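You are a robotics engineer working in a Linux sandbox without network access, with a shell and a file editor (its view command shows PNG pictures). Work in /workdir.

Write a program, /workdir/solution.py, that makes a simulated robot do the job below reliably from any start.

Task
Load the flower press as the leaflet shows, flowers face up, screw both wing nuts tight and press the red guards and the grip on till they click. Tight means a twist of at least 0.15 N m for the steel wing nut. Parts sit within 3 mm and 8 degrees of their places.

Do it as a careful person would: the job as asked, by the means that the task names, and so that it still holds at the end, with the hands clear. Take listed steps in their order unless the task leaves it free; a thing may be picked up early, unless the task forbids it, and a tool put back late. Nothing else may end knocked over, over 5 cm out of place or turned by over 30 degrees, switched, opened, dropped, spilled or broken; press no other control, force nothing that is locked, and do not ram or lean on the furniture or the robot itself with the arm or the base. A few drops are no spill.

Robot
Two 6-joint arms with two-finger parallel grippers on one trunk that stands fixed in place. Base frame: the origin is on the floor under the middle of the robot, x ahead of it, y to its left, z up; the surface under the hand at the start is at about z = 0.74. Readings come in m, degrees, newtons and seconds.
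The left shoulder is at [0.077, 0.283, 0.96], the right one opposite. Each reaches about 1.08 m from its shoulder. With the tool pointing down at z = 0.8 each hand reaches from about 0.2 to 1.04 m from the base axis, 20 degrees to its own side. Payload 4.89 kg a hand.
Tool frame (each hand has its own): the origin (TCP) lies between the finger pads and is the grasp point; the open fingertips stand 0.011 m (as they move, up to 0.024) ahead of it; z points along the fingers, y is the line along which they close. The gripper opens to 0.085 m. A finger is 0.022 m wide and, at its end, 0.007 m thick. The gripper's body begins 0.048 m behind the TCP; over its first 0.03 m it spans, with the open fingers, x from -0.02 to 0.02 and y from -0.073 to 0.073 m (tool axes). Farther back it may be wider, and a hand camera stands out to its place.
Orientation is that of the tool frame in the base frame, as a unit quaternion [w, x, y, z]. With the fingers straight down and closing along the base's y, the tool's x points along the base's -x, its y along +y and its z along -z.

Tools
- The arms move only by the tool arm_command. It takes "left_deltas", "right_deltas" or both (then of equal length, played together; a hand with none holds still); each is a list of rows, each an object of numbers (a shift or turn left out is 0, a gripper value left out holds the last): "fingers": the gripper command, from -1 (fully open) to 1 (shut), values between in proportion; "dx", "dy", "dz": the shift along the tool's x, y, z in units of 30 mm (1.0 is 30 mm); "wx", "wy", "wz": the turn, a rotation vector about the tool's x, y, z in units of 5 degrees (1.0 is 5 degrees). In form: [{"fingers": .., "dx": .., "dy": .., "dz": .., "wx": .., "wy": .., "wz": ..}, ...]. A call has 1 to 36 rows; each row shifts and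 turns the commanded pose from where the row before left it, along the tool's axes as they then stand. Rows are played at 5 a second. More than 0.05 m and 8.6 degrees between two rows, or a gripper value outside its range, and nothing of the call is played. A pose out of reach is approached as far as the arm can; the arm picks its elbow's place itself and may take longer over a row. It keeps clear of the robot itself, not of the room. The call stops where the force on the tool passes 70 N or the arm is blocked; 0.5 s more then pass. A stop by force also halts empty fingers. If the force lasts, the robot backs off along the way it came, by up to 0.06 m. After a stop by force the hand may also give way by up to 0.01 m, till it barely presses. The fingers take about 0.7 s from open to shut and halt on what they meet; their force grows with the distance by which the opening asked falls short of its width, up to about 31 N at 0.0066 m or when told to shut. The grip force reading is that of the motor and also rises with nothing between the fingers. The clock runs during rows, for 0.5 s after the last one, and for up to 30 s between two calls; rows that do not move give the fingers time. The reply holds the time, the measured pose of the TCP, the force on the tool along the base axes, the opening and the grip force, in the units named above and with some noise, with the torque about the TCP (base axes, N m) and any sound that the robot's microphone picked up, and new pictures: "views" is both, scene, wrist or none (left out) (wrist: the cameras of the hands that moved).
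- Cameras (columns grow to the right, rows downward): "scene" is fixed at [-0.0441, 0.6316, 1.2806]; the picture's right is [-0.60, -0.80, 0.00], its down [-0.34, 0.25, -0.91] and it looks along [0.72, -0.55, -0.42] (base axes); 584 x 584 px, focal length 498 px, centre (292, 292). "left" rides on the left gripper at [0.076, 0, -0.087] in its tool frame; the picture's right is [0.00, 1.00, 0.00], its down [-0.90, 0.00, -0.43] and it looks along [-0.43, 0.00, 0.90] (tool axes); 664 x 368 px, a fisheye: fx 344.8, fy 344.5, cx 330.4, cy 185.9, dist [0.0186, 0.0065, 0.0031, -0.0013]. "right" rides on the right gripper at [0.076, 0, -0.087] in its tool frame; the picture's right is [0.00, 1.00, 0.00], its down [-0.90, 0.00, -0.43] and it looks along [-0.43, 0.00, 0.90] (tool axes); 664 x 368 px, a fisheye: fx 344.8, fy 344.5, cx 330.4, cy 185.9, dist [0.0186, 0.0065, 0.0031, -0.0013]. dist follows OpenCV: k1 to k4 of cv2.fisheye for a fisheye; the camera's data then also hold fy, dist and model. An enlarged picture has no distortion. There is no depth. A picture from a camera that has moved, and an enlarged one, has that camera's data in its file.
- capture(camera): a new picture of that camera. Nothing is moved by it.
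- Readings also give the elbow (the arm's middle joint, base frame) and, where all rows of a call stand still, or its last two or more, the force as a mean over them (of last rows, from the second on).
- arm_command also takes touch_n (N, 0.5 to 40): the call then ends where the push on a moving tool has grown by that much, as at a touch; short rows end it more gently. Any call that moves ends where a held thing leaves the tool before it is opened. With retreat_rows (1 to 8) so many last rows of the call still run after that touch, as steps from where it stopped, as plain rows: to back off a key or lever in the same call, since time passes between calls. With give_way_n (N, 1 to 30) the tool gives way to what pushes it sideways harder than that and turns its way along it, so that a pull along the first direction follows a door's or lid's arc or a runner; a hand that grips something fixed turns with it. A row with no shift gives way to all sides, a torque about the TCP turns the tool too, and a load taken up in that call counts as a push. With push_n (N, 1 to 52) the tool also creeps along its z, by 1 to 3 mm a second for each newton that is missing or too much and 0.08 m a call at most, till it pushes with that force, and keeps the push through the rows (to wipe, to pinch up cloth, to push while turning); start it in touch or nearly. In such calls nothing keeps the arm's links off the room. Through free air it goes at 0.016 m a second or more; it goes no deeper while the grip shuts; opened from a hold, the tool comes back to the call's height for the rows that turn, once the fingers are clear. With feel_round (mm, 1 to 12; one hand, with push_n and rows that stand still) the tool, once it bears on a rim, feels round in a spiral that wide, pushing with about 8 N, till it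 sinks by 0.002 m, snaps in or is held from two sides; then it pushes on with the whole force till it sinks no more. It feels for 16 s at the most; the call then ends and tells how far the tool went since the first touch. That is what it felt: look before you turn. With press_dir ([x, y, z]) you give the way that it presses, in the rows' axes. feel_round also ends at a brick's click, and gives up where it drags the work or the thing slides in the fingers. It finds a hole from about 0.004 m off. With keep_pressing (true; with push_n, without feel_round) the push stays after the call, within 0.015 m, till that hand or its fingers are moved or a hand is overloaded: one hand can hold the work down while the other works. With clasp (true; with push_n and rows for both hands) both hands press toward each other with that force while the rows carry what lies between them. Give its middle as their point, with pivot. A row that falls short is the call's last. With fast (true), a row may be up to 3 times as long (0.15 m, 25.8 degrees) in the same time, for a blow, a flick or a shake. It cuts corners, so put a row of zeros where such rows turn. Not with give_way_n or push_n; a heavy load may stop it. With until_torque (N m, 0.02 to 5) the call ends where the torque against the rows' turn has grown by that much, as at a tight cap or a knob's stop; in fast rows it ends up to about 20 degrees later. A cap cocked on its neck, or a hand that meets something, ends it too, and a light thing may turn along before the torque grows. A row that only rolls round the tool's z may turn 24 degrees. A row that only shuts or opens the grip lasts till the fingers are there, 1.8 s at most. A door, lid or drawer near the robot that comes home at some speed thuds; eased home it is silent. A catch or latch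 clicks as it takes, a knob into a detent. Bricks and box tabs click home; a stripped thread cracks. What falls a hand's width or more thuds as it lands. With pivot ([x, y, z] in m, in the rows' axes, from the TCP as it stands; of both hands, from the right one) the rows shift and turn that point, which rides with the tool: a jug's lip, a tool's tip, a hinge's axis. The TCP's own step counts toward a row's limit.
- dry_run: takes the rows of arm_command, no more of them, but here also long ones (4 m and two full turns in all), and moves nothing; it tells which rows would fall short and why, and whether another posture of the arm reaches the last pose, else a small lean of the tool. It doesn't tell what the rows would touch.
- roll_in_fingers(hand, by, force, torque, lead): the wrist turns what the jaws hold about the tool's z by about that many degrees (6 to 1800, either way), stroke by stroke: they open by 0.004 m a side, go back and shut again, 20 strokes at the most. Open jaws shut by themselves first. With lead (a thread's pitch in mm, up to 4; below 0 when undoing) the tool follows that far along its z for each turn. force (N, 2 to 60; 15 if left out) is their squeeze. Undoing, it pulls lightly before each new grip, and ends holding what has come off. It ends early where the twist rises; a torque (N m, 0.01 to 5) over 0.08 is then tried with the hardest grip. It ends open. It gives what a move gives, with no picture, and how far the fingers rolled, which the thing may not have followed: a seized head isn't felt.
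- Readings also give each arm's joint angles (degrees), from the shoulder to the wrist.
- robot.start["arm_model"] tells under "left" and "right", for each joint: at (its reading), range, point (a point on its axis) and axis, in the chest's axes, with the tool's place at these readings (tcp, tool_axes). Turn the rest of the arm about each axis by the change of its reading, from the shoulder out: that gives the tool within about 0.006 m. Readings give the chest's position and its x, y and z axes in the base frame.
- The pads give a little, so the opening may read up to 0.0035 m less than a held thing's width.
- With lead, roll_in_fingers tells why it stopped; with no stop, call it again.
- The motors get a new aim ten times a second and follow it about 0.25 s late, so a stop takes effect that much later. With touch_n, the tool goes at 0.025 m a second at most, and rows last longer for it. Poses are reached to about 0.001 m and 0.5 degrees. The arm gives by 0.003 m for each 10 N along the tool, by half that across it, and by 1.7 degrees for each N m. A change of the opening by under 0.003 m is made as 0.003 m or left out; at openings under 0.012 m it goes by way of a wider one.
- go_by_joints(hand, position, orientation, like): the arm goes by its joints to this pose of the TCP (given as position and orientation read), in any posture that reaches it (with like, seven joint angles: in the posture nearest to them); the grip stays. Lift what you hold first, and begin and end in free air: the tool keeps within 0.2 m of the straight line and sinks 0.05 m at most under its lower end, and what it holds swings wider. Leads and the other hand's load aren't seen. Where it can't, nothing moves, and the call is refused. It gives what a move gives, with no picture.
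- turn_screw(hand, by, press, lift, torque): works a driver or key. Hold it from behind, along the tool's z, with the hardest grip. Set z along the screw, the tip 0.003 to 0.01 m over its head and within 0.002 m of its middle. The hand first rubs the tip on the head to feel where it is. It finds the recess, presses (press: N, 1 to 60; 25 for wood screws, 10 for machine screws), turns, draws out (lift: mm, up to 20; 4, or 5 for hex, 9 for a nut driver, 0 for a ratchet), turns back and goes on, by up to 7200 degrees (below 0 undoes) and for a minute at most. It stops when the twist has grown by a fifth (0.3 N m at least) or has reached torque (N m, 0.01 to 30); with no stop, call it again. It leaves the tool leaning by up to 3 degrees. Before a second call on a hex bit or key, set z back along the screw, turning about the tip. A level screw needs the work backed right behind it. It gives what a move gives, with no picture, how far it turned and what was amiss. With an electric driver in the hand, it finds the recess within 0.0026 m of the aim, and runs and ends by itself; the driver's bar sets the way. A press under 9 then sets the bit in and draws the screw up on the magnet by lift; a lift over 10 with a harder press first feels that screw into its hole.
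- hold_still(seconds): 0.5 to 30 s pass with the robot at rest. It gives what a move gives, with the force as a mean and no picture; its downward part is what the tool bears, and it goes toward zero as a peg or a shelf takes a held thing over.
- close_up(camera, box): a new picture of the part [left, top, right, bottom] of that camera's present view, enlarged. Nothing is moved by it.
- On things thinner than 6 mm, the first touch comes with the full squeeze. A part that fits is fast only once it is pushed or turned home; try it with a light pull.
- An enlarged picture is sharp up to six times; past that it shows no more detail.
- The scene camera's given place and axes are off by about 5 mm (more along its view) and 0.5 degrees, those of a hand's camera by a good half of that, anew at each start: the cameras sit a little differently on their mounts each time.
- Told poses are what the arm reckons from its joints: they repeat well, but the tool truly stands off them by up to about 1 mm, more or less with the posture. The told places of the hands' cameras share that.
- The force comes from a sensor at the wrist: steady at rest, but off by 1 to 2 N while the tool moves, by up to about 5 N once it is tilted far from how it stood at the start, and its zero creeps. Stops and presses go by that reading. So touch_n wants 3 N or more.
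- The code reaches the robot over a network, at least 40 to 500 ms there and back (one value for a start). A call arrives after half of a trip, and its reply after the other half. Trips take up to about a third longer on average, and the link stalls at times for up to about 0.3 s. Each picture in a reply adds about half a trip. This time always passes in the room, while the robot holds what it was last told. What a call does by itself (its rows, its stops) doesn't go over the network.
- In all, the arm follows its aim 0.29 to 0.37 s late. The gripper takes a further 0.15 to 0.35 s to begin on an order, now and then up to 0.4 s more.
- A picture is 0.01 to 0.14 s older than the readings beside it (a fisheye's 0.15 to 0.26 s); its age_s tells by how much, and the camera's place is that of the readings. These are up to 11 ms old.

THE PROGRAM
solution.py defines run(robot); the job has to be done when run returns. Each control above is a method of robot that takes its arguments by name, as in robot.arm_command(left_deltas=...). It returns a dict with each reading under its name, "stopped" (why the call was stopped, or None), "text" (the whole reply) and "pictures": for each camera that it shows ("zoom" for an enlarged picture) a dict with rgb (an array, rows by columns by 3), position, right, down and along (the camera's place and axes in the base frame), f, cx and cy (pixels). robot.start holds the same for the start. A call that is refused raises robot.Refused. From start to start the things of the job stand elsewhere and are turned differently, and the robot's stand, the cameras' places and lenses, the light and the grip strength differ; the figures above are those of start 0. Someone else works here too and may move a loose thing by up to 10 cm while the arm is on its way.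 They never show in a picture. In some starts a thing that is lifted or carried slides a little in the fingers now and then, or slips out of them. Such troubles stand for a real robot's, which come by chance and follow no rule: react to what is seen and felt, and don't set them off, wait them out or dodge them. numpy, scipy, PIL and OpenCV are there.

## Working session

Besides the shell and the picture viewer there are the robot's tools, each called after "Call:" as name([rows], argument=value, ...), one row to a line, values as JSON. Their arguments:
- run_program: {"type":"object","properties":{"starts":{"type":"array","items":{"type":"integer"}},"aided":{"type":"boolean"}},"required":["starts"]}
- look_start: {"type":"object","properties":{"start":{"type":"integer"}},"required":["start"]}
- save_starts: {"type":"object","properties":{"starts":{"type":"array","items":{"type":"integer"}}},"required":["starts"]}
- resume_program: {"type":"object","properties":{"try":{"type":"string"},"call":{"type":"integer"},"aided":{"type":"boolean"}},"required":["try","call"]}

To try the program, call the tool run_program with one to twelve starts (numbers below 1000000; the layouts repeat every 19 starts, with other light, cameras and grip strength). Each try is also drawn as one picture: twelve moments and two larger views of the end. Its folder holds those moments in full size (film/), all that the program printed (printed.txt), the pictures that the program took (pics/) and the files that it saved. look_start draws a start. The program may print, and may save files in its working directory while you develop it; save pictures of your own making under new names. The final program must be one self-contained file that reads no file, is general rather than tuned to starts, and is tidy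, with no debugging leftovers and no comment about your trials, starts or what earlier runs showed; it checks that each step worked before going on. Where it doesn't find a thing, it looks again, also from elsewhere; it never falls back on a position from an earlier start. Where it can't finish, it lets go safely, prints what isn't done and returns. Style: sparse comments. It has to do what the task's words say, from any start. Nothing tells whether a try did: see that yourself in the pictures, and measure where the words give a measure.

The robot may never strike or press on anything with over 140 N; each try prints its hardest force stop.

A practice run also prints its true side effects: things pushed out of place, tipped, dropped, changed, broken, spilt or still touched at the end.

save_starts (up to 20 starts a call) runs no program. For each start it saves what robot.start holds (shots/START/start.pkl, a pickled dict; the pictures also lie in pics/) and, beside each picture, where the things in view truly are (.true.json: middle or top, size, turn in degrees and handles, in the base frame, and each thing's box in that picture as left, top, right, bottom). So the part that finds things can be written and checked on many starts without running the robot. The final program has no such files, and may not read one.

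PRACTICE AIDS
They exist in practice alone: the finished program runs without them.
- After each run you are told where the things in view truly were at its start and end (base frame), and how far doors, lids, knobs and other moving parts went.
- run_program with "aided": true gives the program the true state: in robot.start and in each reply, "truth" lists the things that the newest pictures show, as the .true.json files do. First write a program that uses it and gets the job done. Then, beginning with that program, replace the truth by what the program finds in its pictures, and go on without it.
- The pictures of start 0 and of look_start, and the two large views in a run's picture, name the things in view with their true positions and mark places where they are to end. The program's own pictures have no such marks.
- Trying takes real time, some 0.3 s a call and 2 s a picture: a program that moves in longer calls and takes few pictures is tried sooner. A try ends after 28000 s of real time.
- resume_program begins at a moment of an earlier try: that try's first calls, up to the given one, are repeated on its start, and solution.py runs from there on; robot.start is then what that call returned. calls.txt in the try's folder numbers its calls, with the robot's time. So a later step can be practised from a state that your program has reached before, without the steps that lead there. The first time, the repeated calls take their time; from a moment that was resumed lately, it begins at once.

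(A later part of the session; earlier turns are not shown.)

```bash
cd /workdir; ls; wc -l src/*; cat mk.sh; cat src/h_job.py
```

```text
__pycache__
data
dev
mk.sh
mont.py
pics
runs
shots
solution.py
src
src_039
src_043
src_047
src_049
start0
tt.py
   82 src/a_geo.py
   36 src/b_cam.py
  130 src/c_shapes.py
  153 src/d_fit.py
  369 src/e_find.py
  180 src/f_arm.py
  194 src/g_plan.py
  685 src/h_job.py
 1829 total
#!/bin/bash
cd /workdir; if [ "$1" = final ]; then cat src/[a-h]_*.py > solution.py; else cat src/[a-h]_*.py dev/dbg.py "$@" > solution.py; fi; python3 -m py_compile solution.py; python3 -m pyflakes solution.py 2>/dev/null


# ---------------------------------------------------------------- the job

Step = namedtuple('Step', 'name x z')
PLATES = ('divider', 'pink', 'divider', 'yellow', 'divider', 'blue', 'divider', 'purple', 'divider', 'top')
STEPS = [Step(name, 0, BASE_TOP + i * SHEET) for i, name in enumerate(PLATES)]
STEPS += [Step(name, x, z) for name, z in (('washer', STACK_TOP), ('nut', 76), ('guard', 94.5)) for x in (-STUD_X, STUD_X)]
STEPS += [Step('grip', 0, STACK_TOP - 6)]
HOME = {'nut': STACK_TOP + 5, 'guard': 92, 'grip': STACK_TOP - 10}
OPEN, FORK, FORK_OPEN, SLACK, TIGHT = 0.085, 0.018, 0.046, 0.004, 0.29
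LEVEL = np.eye(3)

SURVEY = [(0.57, 0.42, 15), (0.69, 0.47, 12), (0.76, 0.42, -6), (0.69, 0.27, 12), (0.76, 0.12, -6), (0.69, 0.07, 12), (0.57, 0.12, 15)]
ROUNDABOUT = [(0.25, 0, 22), (0.22, -75, 0), (0.28, -130, -5), (0.25, -30, -22), (0.2, 0, 0), (0.25, 40, -20),
              (0.28, 120, -5), (0.22, 75, 18)]


def kind_of(name):
    return name if name in SHAPES else 'sheet'


class Job:
    def __init__(self, robot):
        self.arms = [Arm(robot, 'left'), Arm(robot, 'right')]
        self.ground, self.press = Ground(), None
        self.things, self.parts, self.failed = [], [], []
        self.todo = list(STEPS)
        self.taken = self.lost = self.offered = None

    # ------------------------------------------------------------ moving about

    def known(self):
        return self.things + [self.press] * bool(self.press)

    def boards(self):
        return [thing for thing in self.things if thing.kind in BOARDS]

    def space(self, *but, more=()):
        clouds = [thing.cloud() for thing in self.known() if thing not in but]
        return Space([*clouds, self.ground.walls, *more], *map(self.ground.points, (Ground.RAIL, Ground.LUMP)), self.failed)

    def travel(self, arm, goal, opening=None, beside=False):
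        """Moves a hand through free air; the other one goes to rest first, unless it is to stay beside it."""
        other = self.arms[arm is self.arms[0]]
        if not beside:
            self.rest(other)
        space = self.space(arm.load and self.taken[0], more=[other.cloud()])
        if opening is not None and abs(opening - arm.opening) < 0.003:
            opening = None
        for _ in range(2):
            up, across, down = space.route(arm, goal, max(arm.opening, opening or 0))
            if (arm.follow(up + across + down, still=0) if opening is None else
                    arm.follow(up, still=0) or arm.follow(across + down, opening, max(0, 7 - len(across + down)))):
                raise Trouble(f'the {arm.name} hand was stopped on its way')
            if np.linalg.norm(arm.pose.p - goal.p) < 0.004 and np.trace(goal.R.T @ arm.pose.R) > 2.997:
                arm.aim = arm.aim.shifted(0.4 * (arm.pose.p - arm.aim.p))
                return
            arm.aim = arm.pose
        raise Trouble(f'the {arm.name} hand does not come to its place')

    def rest(self, arm):
        if np.linalg.norm(arm.aim.p - arm.rest.p) > 0.01:
            self.travel(arm, arm.rest, beside=True)

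    # ------------------------------------------------------------ looking

    def survey(self, arm, shift=(0, 0, 0), yaw=0):
        views = []
        for x, y, tilt in SURVEY:
            R = downward(yaw * arm.side, tilt)
            eye = (np.array([x, y, 1.1]) + shift) * [1, arm.side, 1]
            self.travel(arm, arm.drawn_in(Pose(eye - R @ CAMERA_MOUNT.p, R)), OPEN)
            views.append(arm.look())
        return views

    def views_of(self, point, distance, count=2, width=1.0, but=None):
        """Pictures of the point from sides that differ and from which nothing hides it."""
        space, others = self.space(), self.space(but).points
        others = others[(others[:, 2] > point[2] + 0.008) & (np.linalg.norm(others - point, axis=1) > 0.03)] - point
        options = []
        for arm, yaw, tilt, more in itertools.product(self.arms, range(-90, 91, 30), (-6, -22, -38), (0, 0.04, 0.1)):
            pose = vantage(point, distance + more, heading(point - arm.shoulder) + yaw, tilt)
            cost = arm.strain(pose) + 12 * more - tilt / 40 - 2 * arm.side * point[1] + 0.3 * (arm.aim.p[0] < 0.51)
            if cost < np.inf:
                ray = unit(pose(CAMERA_MOUNT.p) - point)
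                hidden = np.linalg.norm(np.cross(others, ray), axis=1).min(initial=1) < 0.015
                options.append((cost + 2 * hidden, arm, pose, ray))
        views, rays = [], []
        while options and len(views) < count:
            options.sort(key=lambda o: -o[0] - sum(2 * max(0, 1 - angle(o[3], ray) / 40) + 5 * (o[1] is not arm) for ray in rays))
            _, chosen, pose, ray = options.pop()
            if space.free(chosen, pose, OPEN, 10):
                arm = chosen
                self.travel(arm, pose, OPEN)
                views.append(arm.look(point, width))
                rays.append(ray)
        return views

    def inspect(self, thing):
        size = thing.shape.size.max()
        views = self.views_of(thing.middle, 0.15 + size / 2, width=size + 0.09, but=thing)
        return bool(views) and examine(thing, views, True)

    def confirm(self, thing):
        """Looks at a known thing from close by, and forgets it if it is not there."""
        middle = thing.middle
        if not self.inspect(thing):
            self.things.remove(thing)
            self.lost = middle
        return thing in self.things

    def missing(self):
        """What is still needed and not known; a blank sheet may be a missing flower that lies face down."""
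        known = Counter(thing.name for thing in self.things)
        missing = Counter(step.name for step in self.todo) - known
        return missing + Counter(blank=sum(missing[name] for name in FLOWERS) - known['blank'])

    def adopt(self, candidates, close_by=True, least=0.0):
        """Adds the best of the candidates to the known things, as far as such things are missing."""
        for thing in sorted(candidates, key=lambda thing: -thing.quality):
            present = self.known() + [part.at(self.press.pose * part.pose) for part in self.parts]
            new = lambda: self.missing()[thing.name] and not any(coincide(thing, other) for other in present)
            if new() and (not close_by or self.inspect(thing) and thing.quality > least and new()):
                self.things.append(thing)
                self.ground.account_for(thing)

    def search(self, views, levels, thorough=False):
        kinds = {kind_of(name) for name in self.missing()}
        self.adopt(find_boards(kinds & set(BOARDS), views, [TABLE + level * MM for level in levels], thorough))
        if kinds - set(BOARDS):
            spots = lumps(views, level_grid((0.75, 0), 0.68, TABLE + 0.009, 0.002), self.known())
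            spots = [spot for spot in spots if lookup(self.ground.table, self.ground.cells(spot))][:40]
            spots += list(self.press.pose(box(range(-45, 46, 15), (-10, 10), (STACK_TOP + 7,)))) * (len(self.parts) >= len(PLATES))
            self.adopt(find_small(sorted(kinds - set(BOARDS)), views, spots), least=0 if thorough else PLAIN)

    def calibrate(self, arm, views):
        """Finds how the hand's camera sits, from pictures taken round some sheets."""
        for attempt in range(3):
            sheets = [thing for thing in find_boards(['sheet'], views, [TABLE + 0.014]) if thing.name != 'blank']
            if sheets:
                middle = min(sheets, key=lambda t: apart(t.middle, (0.68, 0.3 * arm.side)) + angle(t.pose.R[:, 2], Z) / 100).middle
                for distance, yaw, tilt in ROUNDABOUT:
                    pose = vantage(middle, distance, yaw, tilt)
                    if arm.strain(pose) < np.inf and self.space().free(arm, pose, OPEN, 12):
                        self.travel(arm, pose, OPEN)
                        views = views + [arm.look()]
                if calibrate(sorted(sheets, key=lambda t: apart(t.middle, middle))[:3], views) > 0.5:
                    return
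            arm.camera_error[:] = 0
            views = self.survey(arm, (-0.02 * attempt, 0.03, 0))
        raise Trouble(f'the {arm.name} camera could not be calibrated')

    def look_around(self):
        """Calibrates both cameras and finds the press and its parts."""
        views = []
        for arm in self.arms:
            own = self.survey(arm)
            self.things = find_boards(['base'], own, [TABLE + 0.014])
            self.calibrate(arm, own)
            views += own
        self.things = []
        for attempt in range(3):
            bases = find_boards(['base'], views, [TABLE + 0.014])
            if bases:
                self.press = bases[0]
                self.adopt(find_boards(['sheet', 'top'], views, [TABLE + 0.014]), False)
                self.ground.survey(views, self.known())
                self.search(views, ())
                self.ground.survey(views, self.known())
                return
            views = self.survey_anew(attempt)
        raise Trouble('the base of the press was not found')

    def survey_anew(self, attempt):
        shift, yaw = (((0.03, 0.05, -0.03), -15), ((-0.04, -0.05, -0.05), 20), ((0, 0.1, 0), 0))[attempt % 3]
        return [view for arm in self.arms for view in self.survey(arm, shift, yaw)]

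    def look_for_lost(self):
        """Looks round the place where a thing went missing, then over the whole table."""
        point, self.lost = np.array([*self.lost[:2], TABLE + 0.02]), None
        wanted = sum(self.missing().values())
        views = self.views_of(point, 0.33, 4, but=self.press)
        self.search(views, (14, 36, 60, 95) if apart(point, self.press.middle) < 0.2 else (14,), thorough=True)
        if sum(self.missing().values()) >= wanted:
            self.search(self.survey_anew(0), (14,))

    def choose(self, things, step):
        """The one that was last handled, else the one that is easiest to bring to the step's seat."""
        def effort(thing):
            move = self.plan(thing, self.seats(step)) if len(things) > 1 else None
            return (move.cost if move else 20) + 3 * apart(thing.middle, self.press.middle)

        return self.taken[0] if self.taken and self.taken[0] in things else min(things, key=effort)

    def fetch(self, step):
        """A thing for this step whose pose has just been taken from close by."""
        name = step.name
        for attempt in range(6):
            if self.lost is not None:
                self.look_for_lost()
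            names = [name] + ['blank'] * (name in FLOWERS and self.missing()[name])
            named = [thing for thing in self.things if thing.name in names]
            if not named:
                self.search(self.survey_anew(attempt + 1), (14, 50), thorough=attempt > 1)
                continue
            thing = self.choose(named, step)
            if self.confirm(thing) and thing.name in names:
                return thing
        raise GiveUp(f'no {name} can be found')

    def fit_press(self, views, twist=3):
        """Corrects the press's pose, by its top alone if the rest is not plain. Tells whether it is about where it was."""
        first = Pose([*self.press.pose.p[:2], TABLE], turn(Z, heading(self.press.pose.R[:, 0])))
        for shape, sure in zip([self.press.shape] + self.press.shape.extras[2:], (0.5, 0.6)):
            pose, quality = fit(shape, first, views, (3, 3, 0.5, 0.05, 0.05, twist))
            if quality > sure:
                self.press.pose = Pose(pose.p, turn(Z, heading(pose.R[:, 0])))
                return True
        return False

    def see_press(self, views=None):
        """Takes the press's pose anew, and looks further afield if it has been moved."""
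        centre = lambda: self.press.pose(Z * 0.045)
        views = views or self.views_of(centre(), 0.24, but=self.press)
        for attempt in range(3):
            if self.fit_press(views):
                return
            wide = self.survey_anew(attempt) if attempt else self.views_of(centre(), 0.36, 3, but=self.press)
            self.press.pose = find_press(self.press, self.parts, wide)
            views = self.views_of(centre(), 0.24, but=self.press)
        raise Trouble('the press cannot be found')

    def see_part(self, step, pose, spread):
        """The step's part in the press's frame if it is seen about at this pose there, else None."""
        part = Thing(kind_of(step.name), pose)
        others = [other for other in self.parts if other.step != step]
        self.press.shape = press_shape(others + [part])
        try:
            views = self.views_of(self.press.pose(part.middle * [0.6, 1, 1]), 0.23, but=self.press)
            self.see_press(views)
        finally:
            self.press.shape = press_shape(self.parts)
        shape = part.shape if part.kind != 'grip' else SHAPES['head']
        guesses = [(self.press.pose * pose * Pose(R=turn(Z, yaw)), (1, 1, spread, 2, 1, 1 if part.kind in BOARDS else 15))
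                   for yaw in (range(0, 180, 30) if part.kind == 'nut' else (0,))]
        part.pose, part.quality = best_of(shape, guesses, views)
        if part.quality < SURE[part.kind] - 0.05 or not identify(part, views) or part.name != step.name:
            return None
        seen = self.press.pose.inverse() * part.pose
        if apart(seen.p, pose.p) > 0.003 or angle(seen.R[:, 2], Z) > 8:
            return None
        height = step.z * MM if part.kind in BOARDS else seen.p[2]
        part.pose, part.step = Pose([*seen.p[:2], height], turn(Z, heading(seen.R[:, 0]))), step
        return part

    def note(self, part):
        self.parts = [other for other in self.parts if other.step != part.step] + [part]
        self.press.shape = press_shape(self.parts)

    def see_load(self, arm, width=1.0):
        """Takes the held thing's pose in the hand anew. Returns the picture, with that thing masked."""
        view, (thing, frame) = arm.look(arm.carried.middle, width), (arm.carried, arm.pose.R)
        pose, quality = fit(thing.shape, thing.pose, [view], (2, 0.7, 1.5, 2, 5, 2), frame=frame)
        if quality < 0.7:
            slid, _ = best_of(thing.shape, [(thing.pose, (s, 1, s, 4, 2.5 * s, 3)) for s in (4, 8, 12)], [view], frame=frame)
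            pose, quality = max((pose, quality), (slid, agreement(thing.shape, slid, [view]) - 0.05), key=lambda r: r[1])
        if quality < 0.4:
            raise Trouble(f'the {thing.name} is not seen in the hand')
        arm.load.pose = arm.pose.inverse() * pose
< truncated lines 300-427 >
...ried
        arm.grip((HOLDS[thing.kind].width + SPARE) * MM)
        return thing

    def set_down(self, arm, goal):
        """Lowers the held thing onto the table at the pose that goal() gives for the hand."""
        self.travel(arm, goal().shifted(Z * 0.03))
        self.see_load(arm)
        for _ in range(2):
            if arm.pose.p[2] - goal().p[2] > 0.003 and arm.feel(goal().shifted(-Z * 0.002)):
                arm.move(arm.aim.shifted(Z * 0.5 * MM))
        if arm.pose.p[2] - goal().p[2] > 0.015:
            raise Trouble('something lies on the place that was to be free')
        return self.release(arm)

    def shift(self, thing, move):
        self.take(thing, move)
        self.set_down(move.arm, lambda: move.place.pose * move.arm.load.pose.inverse())
        thing.pose = move.place.pose
        if thing is not self.press:
            self.things.append(thing)

    def clear_round(self, thing):
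        """Sets aside one of the things that lie next to this one. Tells whether there was one."""
        points = thing.cloud()[::3]
        gap = lambda other: 0 if other in self.in_the_way(thing) else cdist(points, other.cloud()).min()
        for other in sorted((other for other in self.things if other is not thing and gap(other) < 0.06), key=gap):
            rests = [(0, turn(Z, yaw) @ (other.pose.R if other.kind in HOME else LEVEL)) for yaw in YAWS]
            keep_off = np.vstack([points, self.press.cloud()[::3]])
            places = (place for place in self.spots(other, other.middle, rests, 0.008)
                      if cdist(place.pose(other.shape.points[::5]), keep_off).min() > 0.06)
            places = list(itertools.islice(places, 400))
            if self.plan(other, places):
                if self.confirm(other) and (move := self.plan(other, places)):
                    self.shift(other, move)
                return True
        return False

    def clear_slide(self, thing, options):
        """The cheapest of the (cost, arm, tool, way) options along which the shut fingers are clear."""
        space = self.space(thing)
        for cost, arm, tool, way in sorted(options, key=lambda option: option[0]):
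            poses = [tool.shifted(way * share) for share in (0, 0.5, 1)]
            if cost < np.inf and all(min(space.room(arm, pose, 0), space.gap(pose, finger_boxes(0))) >= 1 for pose in poses):
                self.travel(arm, tool.shifted(Z * (np.ptp(thing.cloud()[:, 2]) + 0.012)), 0.0)
                self.things.remove(thing)
                self.failed, self.lost = [], thing.middle + way
                return arm, tool, way
        raise Trouble(f'there is no way to move the {thing.name}')

    def drag(self, thing):
        """Pulls a flat thing toward bare table, with the shut fingertips on top of it."""
        middle, half = thing.middle, self.press.shape.size / 2
        local = self.press.pose.inverse()(middle)
        outward = self.press.pose.R @ unit((local - np.clip(local, -half, half)) * [1, 1, 0])
        flat = turn(Z, heading(thing.pose.R[:, 0]))
        ways = [(place.pose(thing.shape.middle) - middle) * [1, 1, 0] for place in self.spots(thing, middle, [(0, flat)], 0.014)]
        way = next((way for way in ways if np.linalg.norm(way) > 0.02 and unit(way) @ outward > -0.05), outward * 0.04)
        way, options = unit(way) * min(0.07, np.linalg.norm(way)), []
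        for arm, yaw, tilt, out in itertools.product(self.arms, range(0, 360, 15), (0, 20, 35), (0, 4, 8, 12, 16)):
            R = downward(heading(self.press.pose.R[:, 0]) + yaw, tilt)
            tool = Pose(middle + outward * out * MM - R @ [-0.011 * (tilt > 0), 0, finger_reach(0)], R)
            options.append((arm.strain(tool) + tilt / 30 + out / 10, arm, tool, way))
        arm, tool, way = self.clear_slide(thing, options)
        arm.feel(tool.shifted(Z * (TABLE - middle[2])))
        for _ in range(int(np.linalg.norm(way) / 0.005)):
            if arm.push(4, arm.path(arm.aim, arm.aim.shifted(unit(way) * 0.005), 0.002)) or np.hypot(*arm.force[:2]) > 9:
                break

    def shove(self, thing):
        """Pushes a small thing toward bare table, with the shut fingertips behind it."""
        middle, cloud, options = thing.middle, thing.cloud(), []
        bare = self.ground.bareness([other for other in self.known() if other is not thing])
        for arm, yaw, quarter, tilt in itertools.product(self.arms, range(0, 360, 15), range(0, 360, 90), (0, 25)):
            way, R = turn(Z, yaw) @ X, downward(yaw + quarter, tilt)
            tool = Pose(middle - way * (((middle - cloud) @ way).max() + 0.017) - R @ Z * finger_reach(0), R)
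            tool = tool.shifted(Z * (cloud[:, 2].min() - TABLE + (2.5 - height_of(tool, finger_boxes(0))) * MM))
            room = np.minimum(0.03, lookup(bare, self.ground.cells(middle + np.outer((-0.02, 0.015, 0.03, 0.04), way)))).mean()
            options.append((arm.strain(tool) + tilt / 30 - 200 * room + 3 * self.ground.exposure(middle + way * 0.04), arm, tool, way * 0.04))
        arm, tool, way = self.clear_slide(thing, options)
        if arm.feel(tool):
            arm.move(arm.aim.shifted(Z * MM))
        arm.feel(arm.aim.shifted(way), 5, 0.04)
        arm.move(arm.aim.shifted(-way / 8))

    def put_on(self, step, move):
        """Threads the held part onto its studs, or into its hole, and lets it go there."""
        arm, kind = move.arm, move.arm.load.kind
        seat, entry = self.press.pose.inverse() * move.place.pose, STACK_TOP if kind == 'grip' else STUD_TOP
        goal = lambda z: self.press.pose * seat.shifted(Z * (z - step.z) * MM) * arm.load.pose.inverse()
        height = lambda: self.press.pose.inverse()(arm.carried.pose.p)[2] / MM
        self.offered = seat
        for _ in range(3):
            aside = self.press.pose.R[:, 1] * 0.07 * (kind in BOARDS)
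            standoff = min((goal(entry + 22).shifted(s * aside) for s in (-1, 1)), key=lambda pose: self.ground.exposure(
                pose.p - X * 0.05) + apart(pose.p, arm.shoulder) + 100 * apart(pose.p, arm.drawn_in(pose).p))
            self.travel(arm, arm.drawn_in(standoff))
            if not self.fit_press([self.see_load(arm)], 0.25 if kind in BOARDS else 3):
                raise Trouble('the press is not where it was')
            arm.move(arm.drawn_in(goal(entry + 8 + 14 * (kind in BOARDS))))
            self.see_load(arm, arm.load.shape.size.max() + 0.04)
            if arm.strain(goal(step.z), -0.008) == np.inf or angle(goal(0).R[:, 2], -Z) > move.place.lean + 10:
                raise Trouble(f'the {step.name} has slid too far in the fingers')
            arm.settle(goal(entry + 3))
            if arm.feel(goal(entry - 9)) and kind not in BOARDS and height() > entry - 3:
                arm.push(6)
                if height() > entry - 3:
                    arm.push(8, feel_round=3)
            if height() < entry - 3:
                break
        else:
            raise Trouble(f'the {step.name} does not go on')
        if kind == 'nut':
            arm.feel(goal(step.z - 4), 3)
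            arm.push(4, arm.turning(180, goal(0)(arm.load.pose.p), 7.5))
        elif kind not in HOME:
            drop = release_height(arm, move.place._replace(pose=self.press.pose * seat), arm.load.pose,
                                  HOLDS[kind].width, self.space())
            if arm.feel(goal(step.z + (move.drop + 5 if drop is None else drop) + 0.5), 6, 0.006):
                arm.move(arm.aim.shifted(Z * MM))
        self.release(arm)

    def recover(self):
        """Puts back what a hand still holds, or notes where it has lost it."""
        for arm in self.arms:
            if not arm.load:
                continue
            (thing, tool), width = self.taken, HOLDS[arm.load.kind].width * MM
            if arm.opening > width - 0.006:
                try:
                    self.travel(arm, tool.shifted(Z * 0.03))
                    arm.feel(tool)
                    thing.pose = self.release(arm).pose
                    self.things += [thing] * (thing is not self.press)
                    continue
                except Trouble:
                    pass
            self.lost = None if thing is self.press else arm.carried.middle
            arm.grip(width + SPARE * MM)

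    # ------------------------------------------------------------ the steps

    def bring_press_near(self):
        for _ in range(5):
            if self.workable(self.press):
                return
            self.see_press()
            move = self.nearer_press()
            there = self.press.at(move.place.pose) if move else self.press
            if move and not self.in_the_way(there) and (move := self.plan(self.press, [move.place])):
                self.shift(self.press, move)
                self.see_press()
            elif not self.clear_round(there):
                raise Trouble('there is no way to bring the press within reach')

    def load(self, step):
        """Does one piece of what is needed to get the step's part in place. Tells whether it is there."""
        if self.offered:
            if self.taken[0] in self.things:
                self.see_press()
            elif part := self.see_part(step, self.offered, 3):
                self.note(part)
                self.lost = self.taken = self.offered = None
                return True
            elif self.lost is None:
                self.lost = self.press.pose(self.offered.p)
            self.offered = None
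        self.bring_press_near()
        thing = self.fetch(step)
        goals = self.seats(step) if thing.name == step.name else self.stands(thing)
        move = self.plan(thing, goals)
        if move and thing.name == step.name:
            self.take(thing, move)
            self.put_on(step, move)
        elif move := move or self.detour(thing, goals):
            self.shift(thing, move)
        elif not (self.hemmed_in(thing) and self.clear_round(thing)):
            (self.shove if thing.kind in HOME else self.drag)(thing)
        return False

    def stroke(self, arm, axis):
        """Half a turn of the nut between the loosely shut fingers. Tells whether it has become tight."""
        zero, end = arm.moment[2], arm.posture(arm.aim)[1] + 180
        arm.grip(FORK)
        twist = 0
        for _ in range(4):
            left = wrap(end - arm.posture(arm.aim)[1] - 90) + 90
            stopped = arm.follow(arm.turning(max(left, 5), axis, 5.2), until_torque=max(0.1, 0.25 - max(0, twist)))
            twist = arm.moment[2] - zero
            if twist > TIGHT or not stopped:
                arm.grip(FORK_OPEN)
                return twist > TIGHT
            if arm.opening > FORK + 0.004 or 'left the tool' in arm.reply['stopped']:
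                break
        raise Trouble('the fingers slip on the nut')

    def tighten(self, step, attempt):
        nut = self.see_part(step, self.parts[-1].pose, 4) if attempt else self.parts[-1]
        options = list(teams(self.arms, self.press, step.x, self.space(self.press)))
        if not nut or not options:
            self.bring_press_near()
            raise Trouble('the nut cannot be worked on')
        worker, helper, stop = options[attempt % len(options)]
        wings = heading((self.press.pose * nut.pose).R[:, 0])
        forks = [over_press(self.press, step.x, HOME['nut'] + 4.4 + finger_reach(FORK) / MM, downward(wings + d))
                 for d in range(0, 360, 10) if abs(wrap(d, 180)) <= 20]
        fork = min(forks, key=lambda pose: abs(worker.posture(pose)[1] + 90))
        self.travel(helper, stop * STANDOFF, 0.0)
        helper.feel(stop)
        helper.feel(helper.aim.shifted(self.press.pose.R[:, 1] * -np.sign(step.x) * SLACK))
        try:
            self.travel(worker, worker.drawn_in(fork.shifted(Z * 0.04)), FORK_OPEN, beside=True)
            before = self.press.pose([step.x * MM, 0, 0])
            if not self.fit_press([worker.look()]):
                raise Trouble('the press is not where it was')
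            fork = fork.shifted(self.press.pose([step.x * MM, 0, 0]) - before)
            if worker.feel(fork.shifted(Z * MM)):
                raise Trouble('the fingers do not come down beside the nut')
            worker.settle(fork)
            for _ in range(15):
                tight = self.stroke(worker, fork.p)
                if tight:
                    break
                worker.move(fork)
        finally:
            worker.grip(FORK_OPEN)
            helper.move(stop * STANDOFF)
            self.rest(worker)
        nut = self.see_part(step, Pose([*nut.pose.p[:2], HOME['nut'] * MM]), 2)
        if nut:
            self.note(nut)
        return bool(nut) and tight

    def press_home(self, step, attempt):
        part = self.see_part(step, self.parts[-1].pose, 3) if attempt else self.parts[-1]
        if not part:
            raise Trouble(f'the {step.name} is not seen on the press')
        space, top = self.space(), (part.pose.p[2] + part.shape.size[2] + finger_reach(0)) / MM
        poses = [(arm, over_press(self.press, step.x, top, downward(yaw))) for arm in self.arms for yaw in range(-90, 91, 15)]
        arm, tool = min(poses, key=lambda p: p[0].strain(p[1]) + 5 * (space.room(p[0], p[1].shifted(Z * 0.006), 0) < 3))
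        clicked = lambda: any(arm.clicked for arm in self.arms)
        self.travel(arm, arm.drawn_in(tool.shifted(Z * 0.025)), 0.0)
        if not arm.feel(tool.shifted(-Z * 0.005)):
            raise Trouble(f'the fingers missed the {step.name}')
        for newtons in (12, 22, 32, 42, 52, 52):
            if newtons <= 22 or not clicked():
                arm.push(newtons)
        arm.move(tool.shifted(Z * 0.012))
        part = self.see_part(step, Pose([*part.pose.p[:2], HOME[step.name] * MM]), 2)
        if part:
            self.note(part)
        return bool(part) and clicked()

    def persist(self, action, tries):
        for attempt in range(tries):
            try:
                if action(attempt):
                    return
            except Trouble as trouble:
                print(f'Trying again: {trouble}.')
                self.recover()
        raise GiveUp('it failed too often')

    def do(self):
        self.persist(lambda _: self.look_around() or True, 2)
        for step in STEPS:
            self.persist(lambda _: self.load(step), 16)
            if step.name in HOME:
                finish = self.tighten if step.name == 'nut' else self.press_home
                self.persist(lambda attempt: finish(step, attempt), 6)
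            self.todo.remove(step)

    def withdraw(self):
        self.recover()
        for arm in self.arms:
            self.rest(arm)


def run(robot):
    job = Job(robot)
    try:
        job.do()
    except (GiveUp, robot.Refused) as reason:
        print(f'Stopped: {reason}. Not done: {", ".join(step.name for step in job.todo)}.')
    try:
        job.withdraw()
    except (Trouble, robot.Refused) as reason:
        print(f'The hands could not go to rest: {reason}.')
```

```bash
cd /workdir; sed -n 296,432p src/h_job.py
```

```text
        return sorted(places, key=lambda place: place.cost)

    def stands(self, sheet):
        """Places where the sheet, held near its upper end, stands so that it falls onto its other face."""
        flat = self.spots(sheet, (sheet.middle + [0.68, 0, 0]) / 2, [(0, turn(Z, yaw)) for yaw in YAWS], 0.008)[:200]
        ends = [Pose(-X * 0.073, turn(Y, -80)) * Pose([0.075, 0, 0.004], turn(Y, 180) @ turn(Z, end)) for end in (0, 180)]
        return [Place(place.cost, place.pose * end, 0.04, 68, 0, above=TABLE + 0.115) for place in flat for end in ends]

    def plan(self, thing, places):
        return plan(self.arms, thing, places, self.space(), self.space(thing))

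    def onward(self, thing, places, leads_on, tries=6):
        """The best move to one of the places from which the work can go on."""
        for _ in range(tries):
            move = self.plan(thing, places[:400])
            if not move or leads_on(thing.at(move.place.pose)):
                return move
            places = [place for place in places if apart(place.pose.p, move.place.pose.p) > 0.02]

    def detour(self, thing, goals):
        """A move that sets the thing down where, and how, it is easier to bring to one of these places."""
        near = (thing.middle + [0.62, self.press.middle[1], 0]) / 2
        margin = 0.008 if thing.kind in BOARDS else 0.012
        up = thing.pose.R[2]
        if thing.kind == 'grip':
            attitude = lying(0)
        else:
            # What is let go within 30 degrees of upright rights itself.
            attitude = turn(np.cross(up, Z), np.clip(angle(up, Z) - 78, 0, 30))

        def leads_on(moved):
            if thing.kind != 'grip':
                moved = moved.at(Pose([*moved.pose.p[:2], TABLE], moved.pose.R @ attitude.T))
            return plan(self.arms, moved, goals, self.space(thing, more=[moved.cloud()]), self.space(thing))

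        move = self.onward(thing, self.spots(thing, near, [(0, turn(Z, yaw) @ attitude) for yaw in YAWS], margin), leads_on)
        if move or thing.kind in BOARDS:
            return move
        places = self.spots(thing, near, [(0, lying(yaw)) for yaw in (-130, -90, -50)], 0.02)
        return self.plan(thing, [place for place in places if apart(place.pose.p, thing.pose.p) > 0.03][:400])

    def hemmed_in(self, thing):
        """Whether nothing but other loose things keeps the fingers from this one."""
        lifted = [Place(0, thing.pose.shifted(Z * 0.02), 0, 56, 0)]
        alone = self.space(*self.things)
        return bool(plan(self.arms, thing, lifted, alone, alone)) and not self.plan(thing, lifted)

    def workable(self, press, reserve=0.0):
        space = self.space(self.press, *self.boards())
        return handy(self.arms, press, reserve) and all(any(teams(self.arms, press, x, space, reserve)) for x in (-STUD_X, STUD_X))

    def in_the_way(self, press):
        """The small things that would lie close to the press."""
        return [thing for thing in self.things if thing.kind not in BOARDS and
                (np.abs(press.pose.inverse()(thing.middle)) < press.shape.size / 2 + 0.033)[:2].all()]

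    def nearer_press(self):
        """A move that brings the press within easy reach, once small things are out of its way."""
        press, yaw, job = self.press, heading(self.press.pose.R[:, 0]), copy.copy(self)
        job.things = self.boards()
        places = job.spots(press, press.pose.p, [(abs(d) / 40, turn(Z, yaw + d)) for d in range(-90, 91, 15)], 0.005, 0.01)
        places = (place._replace(cost=place.cost + len(self.in_the_way(press.at(place.pose))))
                  for place in places if handy(self.arms, press.at(place.pose), 0.008))
        places = sorted(itertools.islice(places, 400), key=lambda place: place.cost)
        return job.onward(press, places, lambda moved: self.workable(moved, 0.008), 12)

    # ------------------------------------------------------------ handling

    def take(self, thing, move):
        arm, hold, grasp = move.arm, HOLDS[thing.kind], move.grasp
        self.travel(arm, thing.pose * grasp.held.inverse() * STANDOFF, (hold.width + SPARE) * MM)
        view = arm.look(thing.middle, thing.shape.size.max() + 0.06)
        pose, quality = fit(thing.shape, thing.pose, [view], (2, 2, 0.5, 1, 1, 2), frame=LEVEL)
        tool = pose * grasp.held.inverse()
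        self.failed.append(tool)
        if quality < 0.4 or apart(pose(thing.shape.middle), thing.middle) > 0.004:
            raise Trouble(f'the {thing.name} is not where it was')
        if not arm.feel(tool):
            low = height_of(tool, gripper_boxes(arm.opening)) < 2
            further = 0.003 if low else arm.pose.p[2] - tool.p[2]
            if further > 0.7 * MM:
                arm.feel(arm.aim.shifted(-Z * further))
        often = len(failures(thing, self.failed)) > 2
        if grasp.depth - (arm.pose.inverse() * tool).p[2] / MM < max(hold.least, 0 if often else grasp.depth - 3.5):
            arm.move(tool * STANDOFF)
            raise Trouble(f'something is in the way of the fingers at the {thing.name}')
        if abs(arm.grip(0) / MM - hold.width + 0.5) > 3.5:
            arm.grip((hold.width + SPARE) * MM)
            raise Trouble(f'the fingers did not close on the {thing.name}')
        self.failed.pop()
        held = arm.pose.inverse() * pose
        arm.load = thing.at(Pose(-Y * held(thing.shape.middle)[1]) * held)
        self.taken = thing, arm.aim
        self.forget_clicks()
        if thing in self.things:
            self.things.remove(thing)

    def forget_clicks(self):
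        for arm in self.arms:
            arm.clicked = False

    def release(self, arm):
        thing = arm.carried
        arm.grip((HOLDS[thing.kind].width + SPARE) * MM)
        return thing

    def set_down(self, arm, goal):
        """Lowers the held thing onto the table at the pose that goal() gives for the hand."""
        self.travel(arm, goal().shifted(Z * 0.03))
        self.see_load(arm)
        for _ in range(2):
            if arm.pose.p[2] - goal().p[2] > 0.003 and arm.feel(goal().shifted(-Z * 0.002)):
                arm.move(arm.aim.shifted(Z * 0.5 * MM))
        if arm.pose.p[2] - goal().p[2] > 0.015:
            raise Trouble('something lies on the place that was to be free')
        return self.release(arm)

    def shift(self, thing, move):
        self.take(thing, move)
        self.set_down(move.arm, lambda: move.place.pose * move.arm.load.pose.inverse())
        thing.pose = move.place.pose
        if thing is not self.press:
            self.things.append(thing)

    def clear_round(self, thing):
        """Sets aside one of the things that lie next to this one. Tells whether there was one."""
        points = thing.cloud()[::3]
        gap = lambda other: 0 if other in self.in_the_way(thing) else cdist(points, other.cloud()).min()
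        for other in sorted((other for other in self.things if other is not thing and gap(other) < 0.06), key=gap):
            rests = [(0, turn(Z, yaw) @ (other.pose.R if other.kind in HOME else LEVEL)) for yaw in YAWS]
            keep_off = np.vstack([points, self.press.cloud()[::3]])
            places = (place for place in self.spots(other, other.middle, rests, 0.008)
                      if cdist(place.pose(other.shape.points[::5]), keep_off).min() > 0.06)
            places = list(itertools.islice(places, 400))
            if self.plan(other, places):
                if self.confirm(other) and (move := self.plan(other, places)):
                    self.shift(other, move)
```

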